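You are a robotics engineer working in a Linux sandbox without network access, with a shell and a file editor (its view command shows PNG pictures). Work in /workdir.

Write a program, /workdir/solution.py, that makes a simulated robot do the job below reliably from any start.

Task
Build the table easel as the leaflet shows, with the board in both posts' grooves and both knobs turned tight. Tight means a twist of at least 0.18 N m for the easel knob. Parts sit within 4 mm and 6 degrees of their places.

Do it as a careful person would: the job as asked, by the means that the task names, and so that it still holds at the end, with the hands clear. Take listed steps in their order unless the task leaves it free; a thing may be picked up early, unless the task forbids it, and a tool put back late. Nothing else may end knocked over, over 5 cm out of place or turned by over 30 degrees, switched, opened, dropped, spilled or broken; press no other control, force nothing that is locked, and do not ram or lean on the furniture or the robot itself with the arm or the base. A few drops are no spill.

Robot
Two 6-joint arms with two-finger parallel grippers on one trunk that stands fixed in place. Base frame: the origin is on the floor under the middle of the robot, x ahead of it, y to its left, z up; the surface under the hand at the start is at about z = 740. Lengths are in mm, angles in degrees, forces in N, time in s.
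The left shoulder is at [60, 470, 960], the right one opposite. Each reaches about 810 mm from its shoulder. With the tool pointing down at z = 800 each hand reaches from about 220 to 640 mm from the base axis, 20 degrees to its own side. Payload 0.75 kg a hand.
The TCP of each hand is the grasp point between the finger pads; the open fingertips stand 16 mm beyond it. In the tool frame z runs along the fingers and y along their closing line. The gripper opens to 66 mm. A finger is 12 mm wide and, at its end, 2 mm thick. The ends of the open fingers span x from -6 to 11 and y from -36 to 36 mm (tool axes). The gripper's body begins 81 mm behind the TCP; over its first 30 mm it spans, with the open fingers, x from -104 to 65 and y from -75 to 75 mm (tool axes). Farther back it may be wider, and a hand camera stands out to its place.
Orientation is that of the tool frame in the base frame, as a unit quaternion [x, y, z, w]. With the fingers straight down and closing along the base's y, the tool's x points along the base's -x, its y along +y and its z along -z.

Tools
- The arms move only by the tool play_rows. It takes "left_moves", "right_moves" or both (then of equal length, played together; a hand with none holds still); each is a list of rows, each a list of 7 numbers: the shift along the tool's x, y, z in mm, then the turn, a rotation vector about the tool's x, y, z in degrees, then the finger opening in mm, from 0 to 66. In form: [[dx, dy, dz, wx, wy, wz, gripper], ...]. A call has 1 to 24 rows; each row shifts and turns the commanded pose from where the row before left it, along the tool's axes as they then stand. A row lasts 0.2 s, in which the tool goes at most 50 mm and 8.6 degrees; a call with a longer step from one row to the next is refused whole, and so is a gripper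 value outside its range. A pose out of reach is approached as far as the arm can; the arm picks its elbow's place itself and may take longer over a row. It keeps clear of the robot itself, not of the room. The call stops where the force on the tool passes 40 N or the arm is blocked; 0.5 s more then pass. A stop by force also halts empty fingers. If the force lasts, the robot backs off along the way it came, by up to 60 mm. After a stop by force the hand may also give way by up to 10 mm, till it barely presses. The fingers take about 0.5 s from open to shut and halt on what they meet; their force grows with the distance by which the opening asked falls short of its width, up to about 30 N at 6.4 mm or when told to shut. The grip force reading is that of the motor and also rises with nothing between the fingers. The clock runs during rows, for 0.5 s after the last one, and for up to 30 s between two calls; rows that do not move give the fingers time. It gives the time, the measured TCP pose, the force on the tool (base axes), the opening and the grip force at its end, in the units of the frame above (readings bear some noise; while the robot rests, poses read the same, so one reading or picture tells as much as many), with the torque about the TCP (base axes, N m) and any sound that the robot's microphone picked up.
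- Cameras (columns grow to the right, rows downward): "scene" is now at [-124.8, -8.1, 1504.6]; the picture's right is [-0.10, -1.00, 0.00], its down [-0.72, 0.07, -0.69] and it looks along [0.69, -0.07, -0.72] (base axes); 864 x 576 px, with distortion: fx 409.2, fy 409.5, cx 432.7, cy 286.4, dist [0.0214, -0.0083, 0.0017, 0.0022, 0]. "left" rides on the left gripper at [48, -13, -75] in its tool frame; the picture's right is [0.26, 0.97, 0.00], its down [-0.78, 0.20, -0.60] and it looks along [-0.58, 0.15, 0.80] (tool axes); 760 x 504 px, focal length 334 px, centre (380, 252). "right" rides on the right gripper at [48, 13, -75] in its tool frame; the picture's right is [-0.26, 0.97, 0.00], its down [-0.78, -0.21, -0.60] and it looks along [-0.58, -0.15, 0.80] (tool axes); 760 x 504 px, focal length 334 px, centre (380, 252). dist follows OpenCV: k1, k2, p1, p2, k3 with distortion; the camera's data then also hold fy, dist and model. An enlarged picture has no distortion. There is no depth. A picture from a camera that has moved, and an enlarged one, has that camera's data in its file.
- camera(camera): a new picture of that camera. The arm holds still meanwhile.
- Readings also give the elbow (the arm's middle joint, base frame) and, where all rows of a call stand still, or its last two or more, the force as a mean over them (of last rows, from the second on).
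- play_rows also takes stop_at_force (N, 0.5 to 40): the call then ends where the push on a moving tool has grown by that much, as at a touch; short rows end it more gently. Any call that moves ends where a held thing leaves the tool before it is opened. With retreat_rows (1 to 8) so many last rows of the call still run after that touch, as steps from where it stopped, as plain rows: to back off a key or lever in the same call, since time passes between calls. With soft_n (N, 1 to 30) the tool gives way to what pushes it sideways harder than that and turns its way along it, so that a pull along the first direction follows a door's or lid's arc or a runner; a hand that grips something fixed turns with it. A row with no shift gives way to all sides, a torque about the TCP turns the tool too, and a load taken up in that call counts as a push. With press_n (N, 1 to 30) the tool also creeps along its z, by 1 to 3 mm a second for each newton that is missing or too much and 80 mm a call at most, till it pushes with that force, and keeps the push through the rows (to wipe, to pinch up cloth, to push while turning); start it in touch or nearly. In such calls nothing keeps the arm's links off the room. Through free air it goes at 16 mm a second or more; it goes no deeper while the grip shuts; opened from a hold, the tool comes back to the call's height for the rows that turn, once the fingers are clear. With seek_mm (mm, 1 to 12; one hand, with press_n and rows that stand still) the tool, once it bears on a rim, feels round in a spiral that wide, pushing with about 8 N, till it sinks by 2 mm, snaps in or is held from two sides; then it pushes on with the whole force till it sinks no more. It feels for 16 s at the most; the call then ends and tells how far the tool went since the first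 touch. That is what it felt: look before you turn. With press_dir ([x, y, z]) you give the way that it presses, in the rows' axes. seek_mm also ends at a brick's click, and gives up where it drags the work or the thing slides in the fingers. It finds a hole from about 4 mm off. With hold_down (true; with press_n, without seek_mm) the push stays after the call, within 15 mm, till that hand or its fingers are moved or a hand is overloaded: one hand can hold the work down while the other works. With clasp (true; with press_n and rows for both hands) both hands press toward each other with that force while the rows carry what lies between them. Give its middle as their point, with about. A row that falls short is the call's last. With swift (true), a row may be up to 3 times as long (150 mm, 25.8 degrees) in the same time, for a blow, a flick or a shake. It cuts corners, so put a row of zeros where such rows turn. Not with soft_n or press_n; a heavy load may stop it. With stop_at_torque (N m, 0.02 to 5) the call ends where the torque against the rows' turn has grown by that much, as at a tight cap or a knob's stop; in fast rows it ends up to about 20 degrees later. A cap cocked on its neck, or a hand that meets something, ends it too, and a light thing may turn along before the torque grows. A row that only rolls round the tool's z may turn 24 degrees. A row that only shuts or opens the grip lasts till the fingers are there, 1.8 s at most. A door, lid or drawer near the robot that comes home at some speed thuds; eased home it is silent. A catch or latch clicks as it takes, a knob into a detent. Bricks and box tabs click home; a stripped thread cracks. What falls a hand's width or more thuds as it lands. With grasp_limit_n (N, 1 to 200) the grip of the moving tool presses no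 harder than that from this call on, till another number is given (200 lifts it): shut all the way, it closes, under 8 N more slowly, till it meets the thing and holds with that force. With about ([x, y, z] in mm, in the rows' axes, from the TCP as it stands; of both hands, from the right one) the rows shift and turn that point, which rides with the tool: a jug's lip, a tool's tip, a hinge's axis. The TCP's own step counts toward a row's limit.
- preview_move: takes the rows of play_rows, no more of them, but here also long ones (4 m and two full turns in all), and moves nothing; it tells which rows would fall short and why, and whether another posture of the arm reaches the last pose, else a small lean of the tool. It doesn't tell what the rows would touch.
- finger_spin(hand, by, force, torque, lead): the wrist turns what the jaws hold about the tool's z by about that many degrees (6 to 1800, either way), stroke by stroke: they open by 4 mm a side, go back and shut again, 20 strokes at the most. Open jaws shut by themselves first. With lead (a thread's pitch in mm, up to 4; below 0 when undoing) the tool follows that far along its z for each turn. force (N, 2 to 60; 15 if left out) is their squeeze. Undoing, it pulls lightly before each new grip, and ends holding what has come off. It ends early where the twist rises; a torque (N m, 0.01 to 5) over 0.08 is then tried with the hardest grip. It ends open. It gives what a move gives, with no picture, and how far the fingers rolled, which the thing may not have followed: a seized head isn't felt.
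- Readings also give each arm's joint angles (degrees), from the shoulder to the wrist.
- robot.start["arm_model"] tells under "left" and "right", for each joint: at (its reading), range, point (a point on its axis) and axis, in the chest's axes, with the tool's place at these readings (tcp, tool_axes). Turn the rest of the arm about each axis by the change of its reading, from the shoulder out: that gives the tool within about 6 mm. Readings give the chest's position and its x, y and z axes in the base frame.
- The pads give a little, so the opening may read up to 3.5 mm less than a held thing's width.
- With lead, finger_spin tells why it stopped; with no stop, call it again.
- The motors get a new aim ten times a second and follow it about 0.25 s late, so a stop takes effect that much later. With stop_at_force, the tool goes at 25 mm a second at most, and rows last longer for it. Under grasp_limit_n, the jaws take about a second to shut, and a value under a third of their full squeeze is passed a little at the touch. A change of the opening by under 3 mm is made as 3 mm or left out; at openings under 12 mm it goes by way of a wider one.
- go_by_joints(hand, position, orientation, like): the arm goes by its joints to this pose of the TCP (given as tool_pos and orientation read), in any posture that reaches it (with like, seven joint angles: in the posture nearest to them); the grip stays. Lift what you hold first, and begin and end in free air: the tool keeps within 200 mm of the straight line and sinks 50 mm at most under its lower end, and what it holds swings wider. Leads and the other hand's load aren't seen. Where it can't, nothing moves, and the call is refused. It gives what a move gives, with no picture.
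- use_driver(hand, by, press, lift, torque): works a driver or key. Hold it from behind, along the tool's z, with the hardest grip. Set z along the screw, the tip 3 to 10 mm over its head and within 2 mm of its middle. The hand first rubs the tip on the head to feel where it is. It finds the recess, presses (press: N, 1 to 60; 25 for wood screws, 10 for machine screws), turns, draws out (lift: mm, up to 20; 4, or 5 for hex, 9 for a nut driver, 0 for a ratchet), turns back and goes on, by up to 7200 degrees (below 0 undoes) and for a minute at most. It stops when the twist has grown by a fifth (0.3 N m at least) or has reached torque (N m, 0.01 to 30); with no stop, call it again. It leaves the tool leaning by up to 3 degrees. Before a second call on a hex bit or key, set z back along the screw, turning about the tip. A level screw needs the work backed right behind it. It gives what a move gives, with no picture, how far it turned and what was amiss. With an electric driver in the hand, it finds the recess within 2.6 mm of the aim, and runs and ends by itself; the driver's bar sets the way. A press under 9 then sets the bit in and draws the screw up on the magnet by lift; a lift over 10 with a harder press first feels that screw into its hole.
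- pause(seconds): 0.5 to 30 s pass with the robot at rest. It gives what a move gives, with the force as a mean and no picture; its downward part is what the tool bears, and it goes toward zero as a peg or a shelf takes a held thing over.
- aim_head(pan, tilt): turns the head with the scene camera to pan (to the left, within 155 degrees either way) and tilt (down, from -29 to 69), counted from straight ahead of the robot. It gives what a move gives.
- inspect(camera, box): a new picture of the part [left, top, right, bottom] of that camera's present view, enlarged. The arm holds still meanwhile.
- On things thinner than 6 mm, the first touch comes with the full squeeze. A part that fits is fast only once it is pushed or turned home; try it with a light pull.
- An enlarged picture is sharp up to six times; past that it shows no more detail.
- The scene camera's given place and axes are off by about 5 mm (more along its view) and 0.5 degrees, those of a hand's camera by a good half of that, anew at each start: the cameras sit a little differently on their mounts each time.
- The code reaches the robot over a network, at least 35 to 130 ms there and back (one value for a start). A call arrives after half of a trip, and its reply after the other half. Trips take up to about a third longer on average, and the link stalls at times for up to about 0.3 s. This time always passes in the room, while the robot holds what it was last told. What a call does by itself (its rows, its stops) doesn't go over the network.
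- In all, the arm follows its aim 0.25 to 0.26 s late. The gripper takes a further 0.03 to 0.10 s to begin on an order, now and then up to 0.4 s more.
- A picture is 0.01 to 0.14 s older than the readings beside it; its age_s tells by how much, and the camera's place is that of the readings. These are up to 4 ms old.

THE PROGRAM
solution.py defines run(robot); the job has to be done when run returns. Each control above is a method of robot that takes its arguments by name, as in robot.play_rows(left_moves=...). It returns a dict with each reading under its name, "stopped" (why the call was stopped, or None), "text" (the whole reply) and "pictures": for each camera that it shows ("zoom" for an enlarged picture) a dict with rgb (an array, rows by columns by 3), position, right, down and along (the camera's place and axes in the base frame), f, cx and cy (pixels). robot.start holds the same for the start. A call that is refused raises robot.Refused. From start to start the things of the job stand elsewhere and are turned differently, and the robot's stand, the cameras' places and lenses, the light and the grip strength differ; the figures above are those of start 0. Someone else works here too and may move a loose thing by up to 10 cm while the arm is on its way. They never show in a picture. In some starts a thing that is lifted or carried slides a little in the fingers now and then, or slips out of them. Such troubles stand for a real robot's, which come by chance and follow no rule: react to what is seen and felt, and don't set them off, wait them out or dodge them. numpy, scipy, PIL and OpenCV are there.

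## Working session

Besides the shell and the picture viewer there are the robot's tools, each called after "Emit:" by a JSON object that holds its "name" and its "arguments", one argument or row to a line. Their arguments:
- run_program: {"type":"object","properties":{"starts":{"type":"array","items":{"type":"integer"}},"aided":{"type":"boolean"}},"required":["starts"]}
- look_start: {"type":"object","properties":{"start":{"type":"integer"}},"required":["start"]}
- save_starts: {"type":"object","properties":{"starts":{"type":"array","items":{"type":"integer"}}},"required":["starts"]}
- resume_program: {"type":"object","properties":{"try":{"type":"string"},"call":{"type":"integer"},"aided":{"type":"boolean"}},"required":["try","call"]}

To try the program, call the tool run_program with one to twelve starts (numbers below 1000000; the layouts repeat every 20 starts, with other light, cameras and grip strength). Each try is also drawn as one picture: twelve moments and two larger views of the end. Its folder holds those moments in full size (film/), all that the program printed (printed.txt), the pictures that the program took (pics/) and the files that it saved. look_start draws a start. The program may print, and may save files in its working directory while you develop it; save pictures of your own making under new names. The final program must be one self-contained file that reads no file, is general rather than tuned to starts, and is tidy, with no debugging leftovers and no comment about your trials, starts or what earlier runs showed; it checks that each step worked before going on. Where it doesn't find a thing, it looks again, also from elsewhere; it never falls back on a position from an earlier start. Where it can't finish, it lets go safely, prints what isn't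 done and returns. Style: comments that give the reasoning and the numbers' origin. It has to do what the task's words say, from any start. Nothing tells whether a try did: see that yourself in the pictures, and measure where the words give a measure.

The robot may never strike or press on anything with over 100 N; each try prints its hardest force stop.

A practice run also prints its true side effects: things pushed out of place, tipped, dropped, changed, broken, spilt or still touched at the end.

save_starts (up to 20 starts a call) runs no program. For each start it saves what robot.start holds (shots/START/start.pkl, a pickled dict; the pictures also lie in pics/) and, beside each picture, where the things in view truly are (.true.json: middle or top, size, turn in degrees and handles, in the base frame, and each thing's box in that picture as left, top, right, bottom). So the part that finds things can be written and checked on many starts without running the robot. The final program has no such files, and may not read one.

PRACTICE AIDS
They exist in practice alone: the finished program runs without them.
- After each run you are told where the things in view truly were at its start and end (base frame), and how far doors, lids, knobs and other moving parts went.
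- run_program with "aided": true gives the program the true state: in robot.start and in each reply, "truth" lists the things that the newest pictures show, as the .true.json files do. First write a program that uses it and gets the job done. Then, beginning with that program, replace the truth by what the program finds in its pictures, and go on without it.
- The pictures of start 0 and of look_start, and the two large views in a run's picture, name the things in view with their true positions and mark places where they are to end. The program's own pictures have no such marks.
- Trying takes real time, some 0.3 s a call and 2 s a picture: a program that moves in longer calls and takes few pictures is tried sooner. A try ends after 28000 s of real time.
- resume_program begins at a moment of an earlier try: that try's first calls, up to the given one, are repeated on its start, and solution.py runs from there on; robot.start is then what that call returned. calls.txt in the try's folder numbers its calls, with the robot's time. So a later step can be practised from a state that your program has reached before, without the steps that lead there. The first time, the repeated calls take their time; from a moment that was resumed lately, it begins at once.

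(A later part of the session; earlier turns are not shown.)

```bash
cd /workdir; wc -l src/*.py; cat dev/build.sh; cat dev/ed.py; cat src/10_geometry.py src/20_shapes.py
```

```text
    95 src/10_geometry.py
   309 src/20_shapes.py
   335 src/30_vision.py
    61 src/40_kinematics.py
   263 src/50_arm.py
   424 src/60_eyes.py
   526 src/70_plan.py
   426 src/80_skills.py
   306 src/90_job.py
  2745 total
#!/bin/bash
# build.sh [experiment file or -] [checkpoint file]
cd /workdir
{ cat src/[0-9]*.py; [ -n "$1" ] && [ "$1" != - ] && cat $1
  if [ -n "$2" ]; then echo "_CK='$(base64 -w0 $2)'"; echo "_N0=$(basename $2 .pkl | sed 's/ck0*//')"; else echo "_CK=None;_N0=0"; fi
  cat dev/logger.py; } > solution.py
python3 -c "import runpy; runpy.run_path('solution.py')"
def sub(p,a,b,n=1):
    p='/workdir/src/'+[f for f in __import__('os').listdir('/workdir/src') if f.startswith(str(p))][0]
    s=open(p).read(); assert s.count(a)>=1,(p,a[:60]); open(p,'w').write(s.replace(a,b) if n==0 else s.replace(a,b,n))
def between(p,a,b,new):
    p='/workdir/src/'+[f for f in __import__('os').listdir('/workdir/src') if f.startswith(str(p))][0]
    s=open(p).read(); i=s.index(a); j=s.index(b,i) if b else len(s); open(p,'w').write(s[:i]+new+s[j:])
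import functools
import itertools
from collections import Counter, namedtuple

import cv2
import numpy as np
from scipy.linalg import block_diag
from scipy.spatial import ConvexHull
from scipy.spatial.transform import Rotation

# ---------------------------------------------------------------------------
# Geometry. Poses are 4 x 4 matrices, lengths mm, angles degrees.
# ---------------------------------------------------------------------------

X, Y, Z = np.eye(3)


def unit(v):
    v = np.asarray(v, float)
    return v / (np.linalg.norm(v, axis=-1, keepdims=True) + 1e-12)


def pose(rotation=None, position=(0, 0, 0)):
    t = np.eye(4)
    if rotation is not None:
        t[:3, :3] = rotation
    t[:3, 3] = position
    return t


def shift(x=0.0, y=0.0, z=0.0):
    return pose(None, (x, y, z))


def turn(axis, angle, about=(0, 0, 0)):
    """The motion that turns by `angle` round `axis` through the point `about`."""
    r = cv2.Rodrigues(unit(axis) * np.radians(angle))[0]
    return pose(r, np.asarray(about, float) - r @ about)


def frame(z, x, position=(0, 0, 0)):
    """The pose with this z axis whose x axis lies nearest to `x`."""
    z = unit(z)
    x = unit(np.asarray(x, float) - z * np.dot(x, z))
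    return pose(np.c_[x, np.cross(z, x), z], position)


def inverse(t):
    return pose(t[:3, :3].T, -t[:3, :3].T @ t[:3, 3])


def apply(t, points):
    return np.asarray(points, float) @ t[:3, :3].T + t[:3, 3]


def rotvec(t):
    return np.degrees(Rotation.from_matrix(t[:3, :3]).as_rotvec())


def twist(step, about=(0, 0, 0)):
    """The motion that turns by the rotation vector step[3:] round `about`, then shifts by step[:3]."""
    return shift(*step[:3]) @ turn(step[3:], np.linalg.norm(step[3:]), about)


def difference(a, b, point=(0, 0, 0)):
    """Shift of a body's `point` and turn, in the axes of the frame both poses are given in, from b to a."""
    return np.r_[apply(a, point) - apply(b, point), rotvec(a @ inverse(b))]


def gap(a, b, point=(0, 0, 0)):
    """Distance and angle between two poses."""
    d = difference(a, b, point)
    return np.linalg.norm(d[:3]), np.linalg.norm(d[3:])


def blend(a, b, share, point=(0, 0, 0)):
    """The pose on the way from a to b along which the body's `point` goes straight."""
    return twist(difference(b, a, point) * share, apply(a, point)) @ a


def heading(v):
    return np.degrees(np.arctan2(v[1], v[0]))


def angle_between(a, b):
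    return np.degrees(np.arccos(np.clip(unit(a) @ unit(b), -1, 1)))


def wrap(angle, period=360):
    return (angle + period / 2) % period - period / 2


def ramp(v, zero, one):
    return np.clip((v - zero) / (one - zero), 0, 1)


# ---------------------------------------------------------------------------
# Shapes. Outer sizes are the kit's; holes, grooves and chamfers were measured in
# enlarged pictures of the parts and of the gripper.
# ---------------------------------------------------------------------------

TABLE = 740.0                 # the surface under the hands
TRAY_FLOOR = TABLE + 4
BASE_TOP = TABLE + 30
POST_X, FORK_X, CUP_X = 100.0, 92.0, 82.0    # the base's holes, either side of its middle
FORK_Y, CUP_Y = 54.0, -53.0
SOCKET_DEPTH = 22.0           # of all the holes in the base
POST_LENGTH, STUD_LENGTH = 180.0, 22.0
NOTCH_FLOOR = 50.0            # above the fork's foot
BOARD_WIDTH, BOARD_HEIGHT = 189.0, 156.0
RAIL_THICKNESS = 12.0
KNOB_HEIGHT, KNOB_GRIP = 21.0, 13.0      # the pads bear on the middle of its head
THREAD_LENGTH = 6.0           # a knob drops onto its stud till it is this far over the rail; M6, so 1 mm a turn
FINGER_TIP = 16.0             # beyond the TCP
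PINCH = np.array([3.5, 0, 10])    # the middle of the pads' ends, in the tool's axes: that is where they bear


def rectangle(width, depth, radius=0.0, middle=(0, 0)):
    points = []
    for k, corner in enumerate(((1, 1), (-1, 1), (-1, -1), (1, -1))):
        for a in np.radians(90 * k + (np.linspace(0, 90, 5) if radius else np.zeros(1))):
            points.append(np.multiply(corner, (width / 2 - radius, depth / 2 - radius))
                          + radius * np.array([np.cos(a), np.sin(a)]))
    return np.array(points) + middle


def circle(radius, middle=(0, 0), count=36):
    a = np.arange(count) * 2 * np.pi / count
    return np.c_[np.cos(a), np.sin(a)] * np.reshape(radius, (-1, 1)) + middle


def extrude(outline, *heights):
    return np.array([(x, y, z) for z in heights for x, y in outline], float)


def cuboid(xs, ys, zs):
    return np.array(list(itertools.product(xs, ys, zs)), float)


class Solid:
    """A convex piece of a body: it hides what lies behind it and is in the way of the hands."""

    def __init__(self, points):
        hull = ConvexHull(points)
        self.corners = np.asarray(points, float)[hull.vertices]
        self.planes = np.unique(np.round(hull.equations, 3), axis=0)
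        self.middle = (self.corners.min(0) + self.corners.max(0)) / 2
        self.radius = np.linalg.norm(self.corners - self.middle, axis=1).max()

    def skin(self, spacing=9.0):
        """Points along the edges: two convex solids that meet have an edge of one inside the other."""
        on_face = np.abs(self.corners @ self.planes[:, :3].T + self.planes[:, 3]) < 0.2
        points = [self.corners]
        for i, j in zip(*np.nonzero(np.triu(on_face.astype(int) @ on_face.T >= 2, 1))):
            count = int(np.linalg.norm(self.corners[i] - self.corners[j]) / spacing)
            points.append(np.linspace(self.corners[i], self.corners[j], count + 2)[1:-1])
        points = np.vstack(points)
        return points[np.unique(np.round(points / (spacing / 2)), axis=0, return_index=True)[1]]

    def distance(self, points):
        """Distance to the farthest face plane: exact in front of a face, too small near a corner."""
        return (points @ self.planes[:, :3].T + self.planes[:, 3]).max(-1)

    def hides(self, points, eye):
        start = points @ self.planes[:, :3].T + self.planes[:, 3] + 0.25
        rate = unit(eye - points) @ self.planes[:, :3].T
        reach = -start / np.where(np.abs(rate) < 1e-9, 1e-9, rate)
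        enter = np.where(rate < 0, reach, 0).max(1)
        leave = np.where(rate >= 0, reach, np.inf).min(1)
        return np.minimum(leave, np.linalg.norm(eye - points, axis=1)) > np.maximum(enter, 0) + 0.1


class Shape:
    """Points along a body's edges, each with the two faces that meet there, and its solids."""
    SPACING = 2.0

    def __init__(self, colour):
        self.colour = colour
        self.solids = []
        self.samples = []
        self.bulk = []                # the corners of what has the body's own colour

    def edge(self, a, b, normals, chamfer=0.0, rim=False, colour=None):
        """`rim`: the edge of a hole, with the body's own colour on both sides."""
        length = np.linalg.norm(b - a)
        count = max(1, round(length / self.SPACING))
        n1, n2 = unit(normals)
        inward1, inward2 = unit(n1 * (n1 @ n2) - n2), unit(n2 * (n1 @ n2) - n1)
        for share in (np.arange(count) + 0.5) / count:
            self.samples.append((a + (b - a) * share, unit(b - a), n1, n2, inward1, inward2, chamfer,
                                 rim, n1 @ n2 < 0.6, length / count, colour or self.colour))

    def outline(self, outline, z, up, chamfer=0.0, rim=False, place=np.eye(4), colour=None):
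        for a, b in zip(outline, np.roll(outline, -1, 0)):
            out = unit([b[1] - a[1], a[0] - b[0], 0]) * (-1 if rim else 1)
            self.edge(apply(place, [*a, z]), apply(place, [*b, z]), np.array([up * Z, out]) @ place[:3, :3].T,
                      chamfer, rim, colour)

    def prism(self, outline, low, high, chamfers=(0, 0, 0), place=np.eye(4), pieces=None, ends=(1, 1), colour=None):
        """An anticlockwise outline drawn out along z; chamfers at its foot, sides and top."""
        for wanted, z, up, chamfer in zip(ends, (low, high), (-1, 1), chamfers[::2]):
            if wanted:
                self.outline(outline, z, up, chamfer, place=place, colour=colour)
        for before, point, after in zip(np.roll(outline, 1, 0), outline, np.roll(outline, -1, 0)):
            u, v = point - before, after - point
            if u[0] * v[1] - u[1] * v[0] > 1e-6:
                normals = np.array([[u[1], -u[0], 0], [v[1], -v[0], 0]]) @ place[:3, :3].T
                self.edge(apply(place, [*point, low + chamfers[0]]), apply(place, [*point, high - chamfers[2]]),
                          normals, chamfers[1], colour=colour)
        for piece in pieces or [outline]:
            self.solids.append(Solid(apply(place, extrude(piece, low, high))))
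            if colour is None:
                self.bulk += list(self.solids[-1].corners)
        return self

    def finish(self, creases=True):
        """`creases`: whether an edge shows where both its faces are in view."""
        if self.samples:
            (self.points, self.tangents, self.normal1, self.normal2, self.inward1, self.inward2, self.chamfers,
             self.rims, self.sharp, self.lengths, self.colours) = map(np.array, zip(*self.samples))
            self.sharp &= creases
        self.corners = np.vstack([s.corners for s in self.solids])
        self.bulk = np.array(self.bulk or self.corners)
        self.middle = (self.bulk.min(0) + self.bulk.max(0)) / 2
        self.radius = np.linalg.norm(self.corners - self.middle, axis=1).max()
        self.skin = np.vstack([s.skin() for s in self.solids])
        return self


UPRIGHT = turn(X, 90)         # stands an outline drawn in x and y up in x and z


def base_shape():
    """Origin in the middle of the top; x along it, y toward the forks."""
    s = Shape("wood").prism(rectangle(250, 172, 10), -30, 0, (1, 0, 1))
    for side in (-1, 1):
        for hole in (rectangle(23, 23, 0, (side * POST_X, 0)), rectangle(13, 35, 0, (side * FORK_X, FORK_Y)),
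                     circle(22.7, (side * CUP_X, CUP_Y))):
            s.outline(hole, 0, 1, 0.1, rim=True)
    return s.finish()


def fork_shape():
    """Origin under the foot; x across the prongs, z toward them."""
    half = np.array([(17, 0), (17, 63), (13, 68), (8, 68), (5.7, 62), (5.7, 52.5), (3, NOTCH_FLOOR)])
    prong = np.array([(5.7, 50), (17, 50), (17, 63), (13, 68), (8, 68), (5.7, 62)])
    pieces = [rectangle(34, 50, 0, (0, 25)), prong, prong * (-1, 1)]
    return Shape("blue").prism(np.r_[half, half[::-1] * (-1, 1)], -6, 6, (0.8, 0.8, 0.8), UPRIGHT, pieces).finish()


def post_shape():
    """Origin under the foot; z toward the stud, the groove on the +x face."""
    s = Shape("wood")
    cheek = rectangle(6, 8.5, 0, (8, 6.75))
    s.prism(rectangle(22, 22), 0, POST_LENGTH, (0.5, 0.35, 0.5), pieces=[rectangle(16, 22, 0, (-3, 0)), cheek, cheek * (1, -1)])
    for side in (-1, 1):
        s.edge(np.array([11, 2.5 * side, 1.5]), np.array([11, 2.5 * side, POST_LENGTH]), [X, -side * Y], rim=True)
    s.prism(circle(2.9, count=16), POST_LENGTH, POST_LENGTH + STUD_LENGTH, (0, 0, 1.0), ends=(0, 1), colour="any")
    return s.finish()


def board_shape():
    """Origin in the middle; x along the long edges, y through it."""
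    return Shape("green").prism(rectangle(BOARD_WIDTH, BOARD_HEIGHT, 4), -2, 2, (0.9, 0, 0.9), UPRIGHT).finish(creases=False)


def rail_shape():
    """Origin in the middle; x along it, z along its holes."""
    s = Shape("wood").prism(rectangle(232, 24, 6.5), -6, 6, (0.8, 0, 0.8))
    for side, up in itertools.product((-1, 1), (-1, 1)):
        s.outline(circle(3.45, (side * POST_X, 0), 16), 6 * up, up, 0.6, rim=True)
    return s.finish()


def roll_shape():
    """Origin in the middle; z along the axle."""
    s = Shape("white").prism(circle(20.9), -80, 80, (0.5, 0, 0.5))
    s.prism(circle(5, count=20), 80, 105.6, (0, 0, 0.8), ends=(0, 1), colour="wood")
    s.prism(circle(5, count=20), -105.6, -80, (0.8, 0, 0), ends=(1, 0), colour="wood")
    return s.finish()


def cup_shape():
    """Origin under the bottom; z toward the mouth."""
    s = Shape("yellow").prism(circle(21.8), 0, 54, (1.6, 0, 0.4))
    s.outline(circle(19.8), 54, 1, 0.2, rim=True)
    return s.finish(creases=False)


def knob_shape():
    """Origin under the hub; z toward the head, a lobe on x."""
    s = Shape("red").prism(circle(15.75 + np.cos(np.arange(48) * np.pi / 4), count=48), 7, KNOB_HEIGHT, (0.3, 0, 0.7))
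    return s.prism(circle(10, count=24), 0, 7, (0.5, 0, 0), ends=(1, 0)).finish(creases=False)


def tray_shape():
    """Origin under the middle; x along the longer sides."""
    rims = [rectangle(330, 6, 0, (0, s * 137)) for s in (-1, 1)] + [rectangle(6, 280, 0, (s * 162, 0)) for s in (-1, 1)]
    s = Shape("tray").prism(rectangle(330, 280, 14), 0, 16, (3.5, 0, 6), pieces=rims)
    s.solids.append(Solid(extrude(rectangle(330, 280), 0, TRAY_FLOOR - TABLE)))
    return s.finish(creases=False)


def block_shape(*pieces):
    """A body that is only in the way and isn't looked for."""
    s = Shape(None)
    s.solids = [Solid(p) for p in pieces]
    return s.finish()


def finger_shape(side):
    """In the tool's axes, from the inner face at the tip. The faces part toward the root."""
    def section(xs, ys, z):
        return np.array([(xs[0], ys[0], z), (xs[0], ys[1], z), (xs[1], ys[1], z), (xs[1], ys[0], z)]) * (1, side, 1)

    tip, neck = section((-1.5, 8.5), (0, 1.8), FINGER_TIP), section((-11.7, 14.7), (2.7, 14.5), -14)
    knee, root = section((-30, 28), (8, 28), -45), section((-22, 22), (8, 28), -79)
    s = Shape("black")
    normals = [unit(np.cross(tip[(k + 1) % 4] - tip[k], neck[k] - tip[k])) for k in range(4)]
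    normals = [n * np.sign(n @ (tip[k] - np.r_[tip, neck].mean(0))) for k, n in enumerate(normals)]
    for k in range(4):
        s.edge(tip[k], tip[(k + 1) % 4], [normals[k], Z])
        s.edge(tip[k], neck[k], [normals[k], normals[k - 1]])
    s.solids = [Solid(np.r_[tip, neck]), Solid(np.r_[neck, knee, root])]
    return s.finish(creases=False)


def palm_shape(side):
    """The fingers' slide, their motor, a bracket, the camera and the wrist, in the tool's axes."""
    return block_shape(cuboid((-38, 33), (-75, 75), (-104, -79)), cuboid((-38, 15), (-22, 22), (-140, -104)),
                       cuboid((-114, -37), (-24, 24), (-144, -102)),
                       cuboid((41, 66), (-13 * side - 14, -13 * side + 14), (-98, -76)),
                       cuboid((-30, 30), (-30, 30), (-215, -140)))


UPPER_ARM_SHAPE = block_shape(cuboid((-35, 35), (-45, 45), (0, 270)), cuboid((-30, 95), (-55, 55), (260, 340)))
FOREARM_SHAPE = block_shape(cuboid((0, 190), (-22, 22), (-22, 22)), cuboid((190, 320), (-38, 38), (-26, 26)))
SHAPES = dict(base=base_shape(), fork=fork_shape(), post=post_shape(), board=board_shape(), rail=rail_shape(),
              roll=roll_shape(), cup=cup_shape(), knob=knob_shape(), tray=tray_shape())


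class Body:
    """A shape at a pose, given in its parent's frame (the room's if it has none).

    `doubt` is the covariance of that pose at the next look: of the shift of the `pivot` and of the
    turn, along the parent's axes. After a look it goes back to `play`. `bounds` holds a pose and the
    least and greatest shifts and turns from it that the body's floor or `seat` allows. `ties` lists
    its holes that are on a stud, each as (point, post, point of the post)."""

    def __init__(self, name, shape=None, local=None, parent=None):
        self.name, self.shape, self.parent = name, shape, parent
        self.local = np.eye(4) if local is None else local
        self.bounds = self.seat = None
        self.ties, self.flat = [], True
        self.guesses = []             # other poses that it may have taken since it was last seen
        self.allow(0, 0)

    @property
    def pose(self):
        return self.local if self.parent is None else self.parent.pose @ self.local

    @pose.setter
    def pose(self, value):
        self.local = value if self.parent is None else inverse(self.parent.pose) @ value

    def attach(self, parent):
        where = self.pose
        self.parent, self.bounds, self.seat, self.ties = parent, None, None, []
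        self.pose = where

    def lineage(self):
        return [self] + (self.parent.lineage() if self.parent else [])

    def allow(self, shifts, turns, pivot=(0, 0, 0)):
        self.play = self.doubt = variances(shifts, turns)
        self.pivot = np.asarray(pivot, float)

    def loosen(self, shifts, turns):
        self.doubt = self.play + variances(shifts, turns)

    def lay(self, flat=True):
        """A loose thing may shift and turn in the plane. Its height is only as sure as the pictures are;
        less so if it doesn't lie `flat` on a known floor."""
        self.attach(None)
        self.flat, ease = flat, 1 if flat else 6
        self.allow((0.7, 0.7, 0.25 * ease), (0.1 * ease, 0.1 * ease, 0.5 if self.name != "knob" else 3), self.shape.middle)
        height, tilt = (0.7, 0.3) if self.name == "base" else (1.2, 0.7)
        slack = ease * np.array([np.inf, np.inf, height, tilt, tilt, np.inf])
        self.bounds = self.local, -slack, slack

    def confine(self):
        """Without this, a pose would wander off in the directions that the pictures show poorly."""
        if self.bounds:
            anchor, low, high = self.bounds
            step = np.clip(difference(self.local, anchor, self.pivot), low, high)
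            self.local = twist(step, apply(anchor, self.pivot)) @ anchor


def placed(bodies):
    return [(body.shape, body.pose) for body in bodies]


def variances(shifts, turns):
    return np.diag(np.r_[np.broadcast_to(shifts, 3), np.broadcast_to(turns, 3)] ** 2 + 1e-6)
```

```bash
cd /workdir; cat src/30_vision.py
```

```text
# ---------------------------------------------------------------------------
# Vision: the shapes' edges are fitted to the edges in one or more pictures.
# ---------------------------------------------------------------------------

def likeness(colour, rgb):
    """How much pixels look like a material, 0 to 1. Ratios of the channels are used, since they
    outlast shade and exposure; the bounds lie midway between the kit's colours."""
    log = np.log(rgb + 8.0)
    r, b, level = log[..., 0] - log[..., 1], log[..., 2] - log[..., 1], rgb.max(-1)
    if colour == "wood":
        return ramp(r - b, 0.16, 0.3) * ramp(r, 0.0, 0.07) * ramp(r, 0.6, 0.45) * ramp(b, -0.95, -0.75) * ramp(b, -0.05, -0.12)
    if colour == "blue":
        return ramp(b, 0.22, 0.36) * ramp(r, 0.15, 0.05) * ramp(b + r, -0.02, 0.08)
    if colour == "green":
        return ramp(r, -0.1, -0.2) * ramp(b, -0.03, -0.12)
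    if colour == "yellow":
        return ramp(b, -0.6, -0.8) * ramp(r, 0.7, 0.5) * ramp(r + 0.42 * b, 0.0, -0.1)
    if colour == "red":
        return ramp(r, 0.25, 0.4) * ramp(r + 1.2 * b, 0.05, 0.2)
    if colour == "white":
        return ramp(np.abs(r - b), 0.2, 0.1) * ramp(np.abs(r + b), 0.3, 0.2) * ramp(level, 50, 75)
    if colour == "tray":
        return ramp(b - r, 0.08, 0.15) * ramp(b, 0.36, 0.25) * ramp(b, -0.06, 0.0) * ramp(level, 45, 70)
    if colour == "black":
        return ramp(level, 85, 60) * ramp(np.abs(r - b), 0.45, 0.3) * ramp(np.abs(r + b), 0.45, 0.3)
    return np.ones(r.shape)


def white_balance(rgb):
    """Gains that make the commonest pale colour, which is the table's, grey."""
    pixels = np.asarray(rgb, float)[::3, ::3].reshape(-1, 3)
    log = np.log(pixels[(pixels.max(1) > 90) & (pixels.max(1) < 245)] + 1)
    tints, tint = log - log.mean(1, keepdims=True), np.zeros(3)
    for width in (0.15, 0.1, 0.06, 0.04, 0.04, 0.04):
        near = np.exp(-0.5 * ((tints - tint) ** 2).sum(1) / width ** 2)
        tint = near @ tints / (near.sum() + 1e-9)
    return np.exp(-tint)


class View:
    """A picture, and the body that carries the camera at `offset`."""

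    def __init__(self, picture, carrier, offset=np.eye(4), balance=(1, 1, 1)):
        self.carrier, self.offset = carrier, offset
        self.rgb = cv2.GaussianBlur(np.asarray(picture["rgb"], np.float32), (0, 0), 0.7) * np.float32(balance)
        self.size = np.array(self.rgb.shape[1::-1])
        self.focal = np.array([picture["f"], picture.get("fy", picture["f"])], float)
        self.centre = np.array([picture["cx"], picture["cy"]], float) - 0.5    # pixels count from their corners
        self.dist = np.r_[np.ravel(picture.get("dist", [])), np.zeros(5)][:5]

    @property
    def pose(self):
        return self.carrier.pose @ self.offset

    def project(self, points):
        """Pixels and depths of points in the room."""
        q = apply(inverse(self.pose), points)
        depth = q[..., 2]
        x, y = (np.clip(q[..., k] / np.maximum(depth, 1.0), -1.8, 1.8) for k in (0, 1))
        k1, k2, p1, p2, k3 = self.dist
        rr = x * x + y * y
        radial = 1 + rr * (k1 + rr * (k2 + rr * k3))
        bent = np.stack([x * radial + 2 * p1 * x * y + p2 * (rr + 2 * x * x),
                         y * radial + p1 * (rr + 2 * y * y) + 2 * p2 * x * y], -1)
        return bent * self.focal + self.centre, depth

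    def shows(self, points, margin=3):
        pixels, depth = self.project(points)
        return (depth > 15) & np.all((pixels > margin) & (pixels < self.size - 1 - margin), -1)

    def may_show(self, body):
        pixels, depth = self.project(apply(body.pose, body.shape.middle))
        reach = 1.5 * self.focal[0] * (body.shape.radius + 15) / max(depth, 1)
        return depth > -body.shape.radius and (depth < body.shape.radius or np.all((pixels > -reach) & (pixels < self.size + reach)))

    def sample(self, pixels):
        flat = np.asarray(pixels, np.float32).reshape(len(pixels), -1, 2)
        return cv2.remap(self.rgb, flat, None, cv2.INTER_LINEAR, borderMode=cv2.BORDER_REPLICATE).reshape(*pixels.shape[:-1], 3)


def stated_pose(picture):
    axes = np.array([picture["right"], picture["down"], picture["along"]], float).T
    return pose(Rotation.from_matrix(axes).as_matrix(), picture["position"])


def hidden(points, eye, screens):
    """Which points of the room are covered by one of a list of (shape, pose)."""
    covered = np.zeros(len(points), bool)
    rays = unit(points - eye)
    for shape, where in screens:
        back = inverse(where)
        local_eye, local_points, local_rays = apply(back, eye), apply(back, points), rays @ back[:3, :3].T
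        for solid in shape.solids:
            to_middle = solid.middle - local_eye
            near = ~covered & (to_middle @ to_middle - (local_rays @ to_middle) ** 2 < solid.radius ** 2)
            if near.any() and solid.distance(local_eye) > 0:
                covered[near] = solid.hides(local_points[near], local_eye)
    return covered


def gradients(points, directions, body, reference, free):
    """How far points of a body go in these directions, as seen from the body `reference`,
    for each mm or degree that one of the `free` bodies moves."""
    result = np.zeros((len(points), len(free), 6))
    for k, mover in enumerate(free):
        sign = (mover in body.lineage()) - (mover in reference.lineage())
        if sign:
            axes = mover.parent.pose[:3, :3] if mover.parent else np.eye(3)
            lever = points - apply(mover.pose, mover.pivot)
            result[:, k] = sign * np.c_[directions @ axes, np.radians(np.cross(lever, directions) @ axes)]
    return result.reshape(len(points), -1)


class Trace:
    """The edges of one body that one view should show, and the edges found near them."""
    KEPT = 4      # rival edges kept for each point

    def __init__(self, view, body, others):
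        self.view, self.body, self.others = view, body, others
        s, where = body.shape, body.pose
        eye = view.pose[:3, 3]
        sight = unit(apply(inverse(where), eye) - s.points)
        facing1, facing2 = (sight * s.normal1).sum(1), (sight * s.normal2).sum(1)
        contour = (facing1 > 0) != (facing2 > 0)
        crease = (facing1 > 0.15) & (facing2 > 0.15) & s.sharp
        # A face seen almost edge-on merges with the contour beside it, so it gives no crease.
        use = np.flatnonzero((contour | crease) & (np.abs((sight * s.tangents).sum(1)) < 0.95))
        across = unit(np.cross(sight[use], s.tangents[use]))
        across *= np.where((across * (s.normal1 + s.normal2)[use]).sum(1) < 0, -1, 1)[:, None]
        # Of a chamfer's two edges the contour is the outer one; a crease is taken midway between them.
        first = ((s.inward1 - s.inward2)[use] * across).sum(1) > 0
        share = np.where(contour[use], first, 0.5)[:, None]
        points = s.points[use] + s.chamfers[use, None] * (share * s.inward1[use] + (1 - share) * s.inward2[use])
        # Close to the lens, a fraction of a mm in the pose moves an edge across many pixels.
        seen = view.shows(apply(where, points), 5) & (np.linalg.norm(apply(where, points) - eye, axis=1) > 35)
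        seen[seen] = ~hidden(apply(where, (s.points[use] + 0.3 * across)[seen]), eye, placed(others))
        use, self.points, self.across = use[seen], points[seen], across[seen]
        self.contour, self.rim, self.colours = contour[use], s.rims[use], s.colours[use]
        self.pixels, depth = view.project(apply(where, self.points))
        self.scale = view.focal[0] / depth
        along = view.project(apply(where, self.points + 0.5 * s.tangents[use]))[0] - self.pixels
        outward = view.project(apply(where, self.points + 0.5 * self.across))[0] - self.pixels
        self.along = unit(along)
        self.normal = self.along[:, ::-1] * (1, -1)
        self.normal *= np.where((self.normal * outward).sum(1) < 0, -1, 1)[:, None]
        self.lengths = s.lengths[use] * np.minimum(1, 2 * np.linalg.norm(along, axis=1) / self.scale)

    def __len__(self):
        return len(self.points)

    def search(self, reach):
        """Keeps the strongest edges within `reach` pixels; those with the body's colour on the inside count most."""
        steps = np.arange(-int(reach) - 4, int(reach) + 5)
        line = self.pixels[:, None] + self.normal[:, None] * steps[:, None]
        strip = sum(self.view.sample(line + self.along[:, None] * k) for k in (-2, 0, 2)) / 3
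        slope = np.linalg.norm(strip[:, 2:] - strip[:, :-2], axis=-1)
        inner, outer = strip[:, 1:-7], strip[:, 7:-1]
        inside, outside = np.zeros(inner.shape[:2]), np.zeros(inner.shape[:2])
        for colour in set(self.colours):
            rows = self.colours == colour
            inside[rows], outside[rows] = likeness(colour, inner[rows]), likeness(colour, outer[rows])
        before, here, after = slope[:, 2:-4], slope[:, 3:-3], slope[:, 4:-2]
        contrast = np.linalg.norm(outer - inner, axis=-1) / (np.linalg.norm(outer + inner, axis=-1) / 2 + 40)
        own_beyond = (self.rim | ~self.contour)[:, None]
        strength = inside * np.where(own_beyond, 0.7 * outside, 1 - 0.55 * outside)
        if self.body.shape.colour != "black":
            strength *= 1 - 0.6 * likeness("black", outer) * ~own_beyond    # may be a finger's edge instead
            strength = np.maximum(strength, 0.16)       # glare and deep shade take the colour away
        strength *= ramp(contrast, 0.035, 0.2)
        strength *= (here >= before) & (here > after) & (here > 2.5) * (here > 0.15 * np.linalg.norm(outer - inner, axis=-1))
        best = np.argsort(-strength, axis=1)[:, :self.KEPT]
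        fine = np.clip((before - after) / (2 * np.minimum(before - 2 * here + after, -1e-3)), -0.5, 0.5)
        self.offsets = np.take_along_axis(steps[4:-4] + fine, best, 1)
        self.strengths = np.take_along_axis(strength, best, 1)

    def misses(self):
        """Pixels from each predicted edge to its rivals, at the bodies' present poses."""
        now = self.view.project(apply(self.body.pose, self.points))[0]
        return self.offsets - ((now - self.pixels) * self.normal).sum(1)[:, None]

    def hits(self):
        return ((np.abs(self.misses()) < 2.2 * self.noise()[:, None]) & (self.strengths > 0.1)).any(1)

    def jacobian(self, free):
        """Pixels that each edge point moves outward for each mm or degree that a free body moves."""
        points = apply(self.body.pose, self.points)
        camera = self.view.pose
        q = apply(inverse(camera), points)
        pull = np.c_[self.normal, -(self.normal * q[:, :2]).sum(1) / q[:, 2]] * (self.view.focal[0] / q[:, 2:])
        return gradients(points, pull @ camera[:3, :3].T, self.body, self.view.carrier, free)

    def faint(self):
        """The edges that have the same colour on both sides. They show only where the light falls differently."""
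        eye, colour = self.view.pose[:3, 3], self.body.shape.colour
        beyond = eye + 5 * (apply(self.body.pose, self.points + self.across) - eye)
        return ~self.contour | hidden(beyond, eye, placed(body for body in self.others if body.shape.colour == colour))

    def noise(self):
        """Pixels by which a true edge may miss: 0.5 px of the picture and 0.2 mm of the shape."""
        return np.hypot(0.5, 0.2 * self.scale)


class Fit:
    """Moves the free bodies, within their doubt, till the subjects' edges lie on those in the views.

    Each edge point is drawn to all its rivals by their strength and nearness; the nearness that
    counts shrinks from the whole doubt to the picture's noise, so wrong edges drop out."""
    CORRELATED = 10.0     # mm of an edge whose errors go together and count as one measurement
    TIE = 0.4             # mm by which a 6 mm stud may be off the middle of its 7 mm hole

    def __init__(self, views, subjects, free, others=()):
        self.free, self.starts = free, [body.local for body in free]
        others = list(dict.fromkeys([*subjects, *others]))
        self.prior = self.covariance = block_diag(*[body.doubt for body in free])
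        pairs = [(v, b) for v in views for b in subjects if v.may_show(b)]
        spread, last = 1.0, False
        while not last:
            self.traces = [t for t in (Trace(v, b, others) for v, b in pairs) if len(t) > 3]
            jacobians = [t.jacobian(free) for t in self.traces]
            loose = [spread * np.sqrt((j @ self.prior * j).sum(1)) for j in jacobians]
            widths = [np.hypot(each, 1.3 * t.noise()) for t, each in zip(self.traces, loose)]
            for t, width in zip(self.traces, widths):
                t.search(np.clip(2.5 * width.max(), 4, 90))
            for shrink in (1, 0.8, 0.65, 0.5):
                self.step(jacobians, [width * shrink for width in widths])
            last = all(np.median(each / t.noise()) < 1.2 for t, each in zip(self.traces, loose))
            spread *= 0.55

    def step(self, jacobians, widths):
        normal = np.linalg.inv(self.prior)
        pull = -normal @ np.concatenate([self.moved(body) for body in self.free])
        for t, jacobian, width in zip(self.traces, jacobians, widths):
            width = np.maximum(width, 1.3 * t.noise())
            misses = t.misses()
            belief = t.strengths * np.exp(-0.5 * (misses / width[:, None]) ** 2)
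            total = belief.sum(1)
            weight = total / (total + 0.15) * t.lengths / self.CORRELATED / np.maximum(t.noise(), 0.4 * width) ** 2
            normal += jacobian.T @ (jacobian * weight[:, None])
            pull += jacobian.T @ (weight * (belief * misses).sum(1) / (total + 1e-9))
        for body in self.free:
            for point, post, there in body.ties:
                if body.seat and post.seat and post in self.free:
                    spot = apply(body.pose, point)
                    jacobian = gradients(np.array([spot, spot]), np.array([X, Y]), body, post, self.free) / self.TIE
                    normal += jacobian.T @ jacobian
                    pull += jacobian.T @ (apply(post.pose, there) - spot)[:2] / self.TIE
        self.covariance = np.linalg.inv(normal)
        for body, step in zip(self.free, (self.covariance @ pull).reshape(-1, 6)):
            body.local = twist(step, apply(body.local, body.pivot)) @ body.local
            body.confine()

    def moved(self, body):
        return difference(body.local, self.starts[self.free.index(body)], body.pivot)

    def undo(self):
        for body, start in zip(self.free, self.starts):
            body.local = start

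    def lengths(self, bodies, views=None):
        """Millimetres of the bodies' edges that the pictures bear out, and that they should."""
        traces = [t for t in self.traces if t.body in bodies and t.view in (views or [t.view])]
        return sum(t.lengths[t.hits()].sum() for t in traces), sum(t.lengths.sum() for t in traces)

    def support(self, bodies, views=None):
        """The share that is borne out. Less than 60 mm of edge say little, and count as borne out."""
        found, expected = self.lengths(bodies, views)
        return 1 - (expected - found) / max(expected, 60)

    def score(self, *bodies):
        """Edges found less edges missed, to choose between poses."""
        found, expected = self.lengths(bodies)
        return found - 1.5 * (expected - found)

    def firmness(self, body):
        """The share of the body's edges that is borne out, in the direction where it is least: a post that
        has slid along itself still fits with its long edges, but not with its ends. A few mm of edge say little,
        and so does a faint one that is missing."""
        found, expected = 5 * np.eye(3), 5 * np.eye(3)
        for t in (t for t in self.traces if t.body is body):
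            across = t.normal @ t.view.pose[:3, :2].T
            expected += across.T @ (across * (t.lengths * np.maximum(~t.faint(), 0.3 + 0.7 * t.hits()))[:, None])
            found += across.T @ (across * (t.lengths * t.hits())[:, None])
        return np.linalg.eigvals(np.linalg.solve(expected, found)).real.min()

    def doubt(self, body):
        """The covariance that is left in a free body's pose."""
        k = 6 * self.free.index(body)
        return self.covariance[k:k + 6, k:k + 6]


def silhouette(shape, where, eye, height):
    """A shape's convex outline as seen from `eye`, cast on a level plane."""
    rays = apply(where, shape.bulk) - eye
    cast = eye[:2] + rays[:, :2] * ((height - eye[2]) / rays[:, 2:])
    return cv2.convexHull(cast.astype(np.float32))[:, 0]


def sightings(view, shape, rest, floor, period, area, known=()):
    """Places (score, x, y, turn) where a shape, resting in the pose `rest`, fills a patch of its colour.

    The picture is laid flat at the height of the shape's middle, 2 mm to a cell, and the silhouette is
    slid over each patch in all turns. Its inside should be of that colour and a band round it not."""
    cell = 2.0
    corners = apply(rest, shape.corners)
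    height = floor + corners[:, 2].max() / 2
    low = np.array(area[0], float)
    xs, ys = np.meshgrid(*[np.arange(a, b, cell) for a, b in zip(*area)])
    grid = np.stack([xs, ys, np.full_like(xs, height)], -1)
    mask = np.float32(likeness(shape.colour, view.sample(view.project(grid)[0])) * view.shows(grid, 1))
    eye = view.pose[:3, 3]
    for body in known:
        if body.shape.colour == shape.colour:
            cv2.fillConvexPoly(mask, np.int32((silhouette(body.shape, body.pose, eye, height) - low) / cell + 0.5), 0.0)
    reach = int(shape.radius * 1.3 / cell) + 8
    count, _, boxes, _ = cv2.connectedComponentsWithStats(np.uint8(mask > 0.6))
    padded = np.pad(mask, reach)
    found = []
    for left, top, width, depth, size in boxes[1:count]:
        middle = low + cell * np.array([left + width / 2, top + depth / 2])
        patch = padded[top:top + depth + 2 * reach, left:left + width + 2 * reach]
        for angle in np.arange(0, period, min(period, max(4, 400 / shape.radius))):
            outline = silhouette(shape, shift(*middle, floor) @ turn(Z, angle) @ rest, eye, height) - middle
            inside = cv2.fillConvexPoly(np.zeros((2 * reach + 1,) * 2, np.float32), np.int32(outline / cell + reach + 0.5), 1.0)
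            if size < 0.3 * inside.sum():
                break
            band = cv2.dilate(inside, np.ones((9, 9))) - inside
            scores = cv2.matchTemplate(patch, inside / inside.sum() - 0.7 * band / band.sum(), cv2.TM_CCORR)
            _, score, _, (column, row) = cv2.minMaxLoc(scores)
            found.append((score, *(low + cell * np.array([left + column, top + row])), angle))
    best = []
    for sighting in sorted(found, reverse=True):
        if sighting[0] > 0.4 and all(np.hypot(*np.subtract(sighting, other)[1:3]) > 20 for other in best):
            best.append(sighting)
    return best
```

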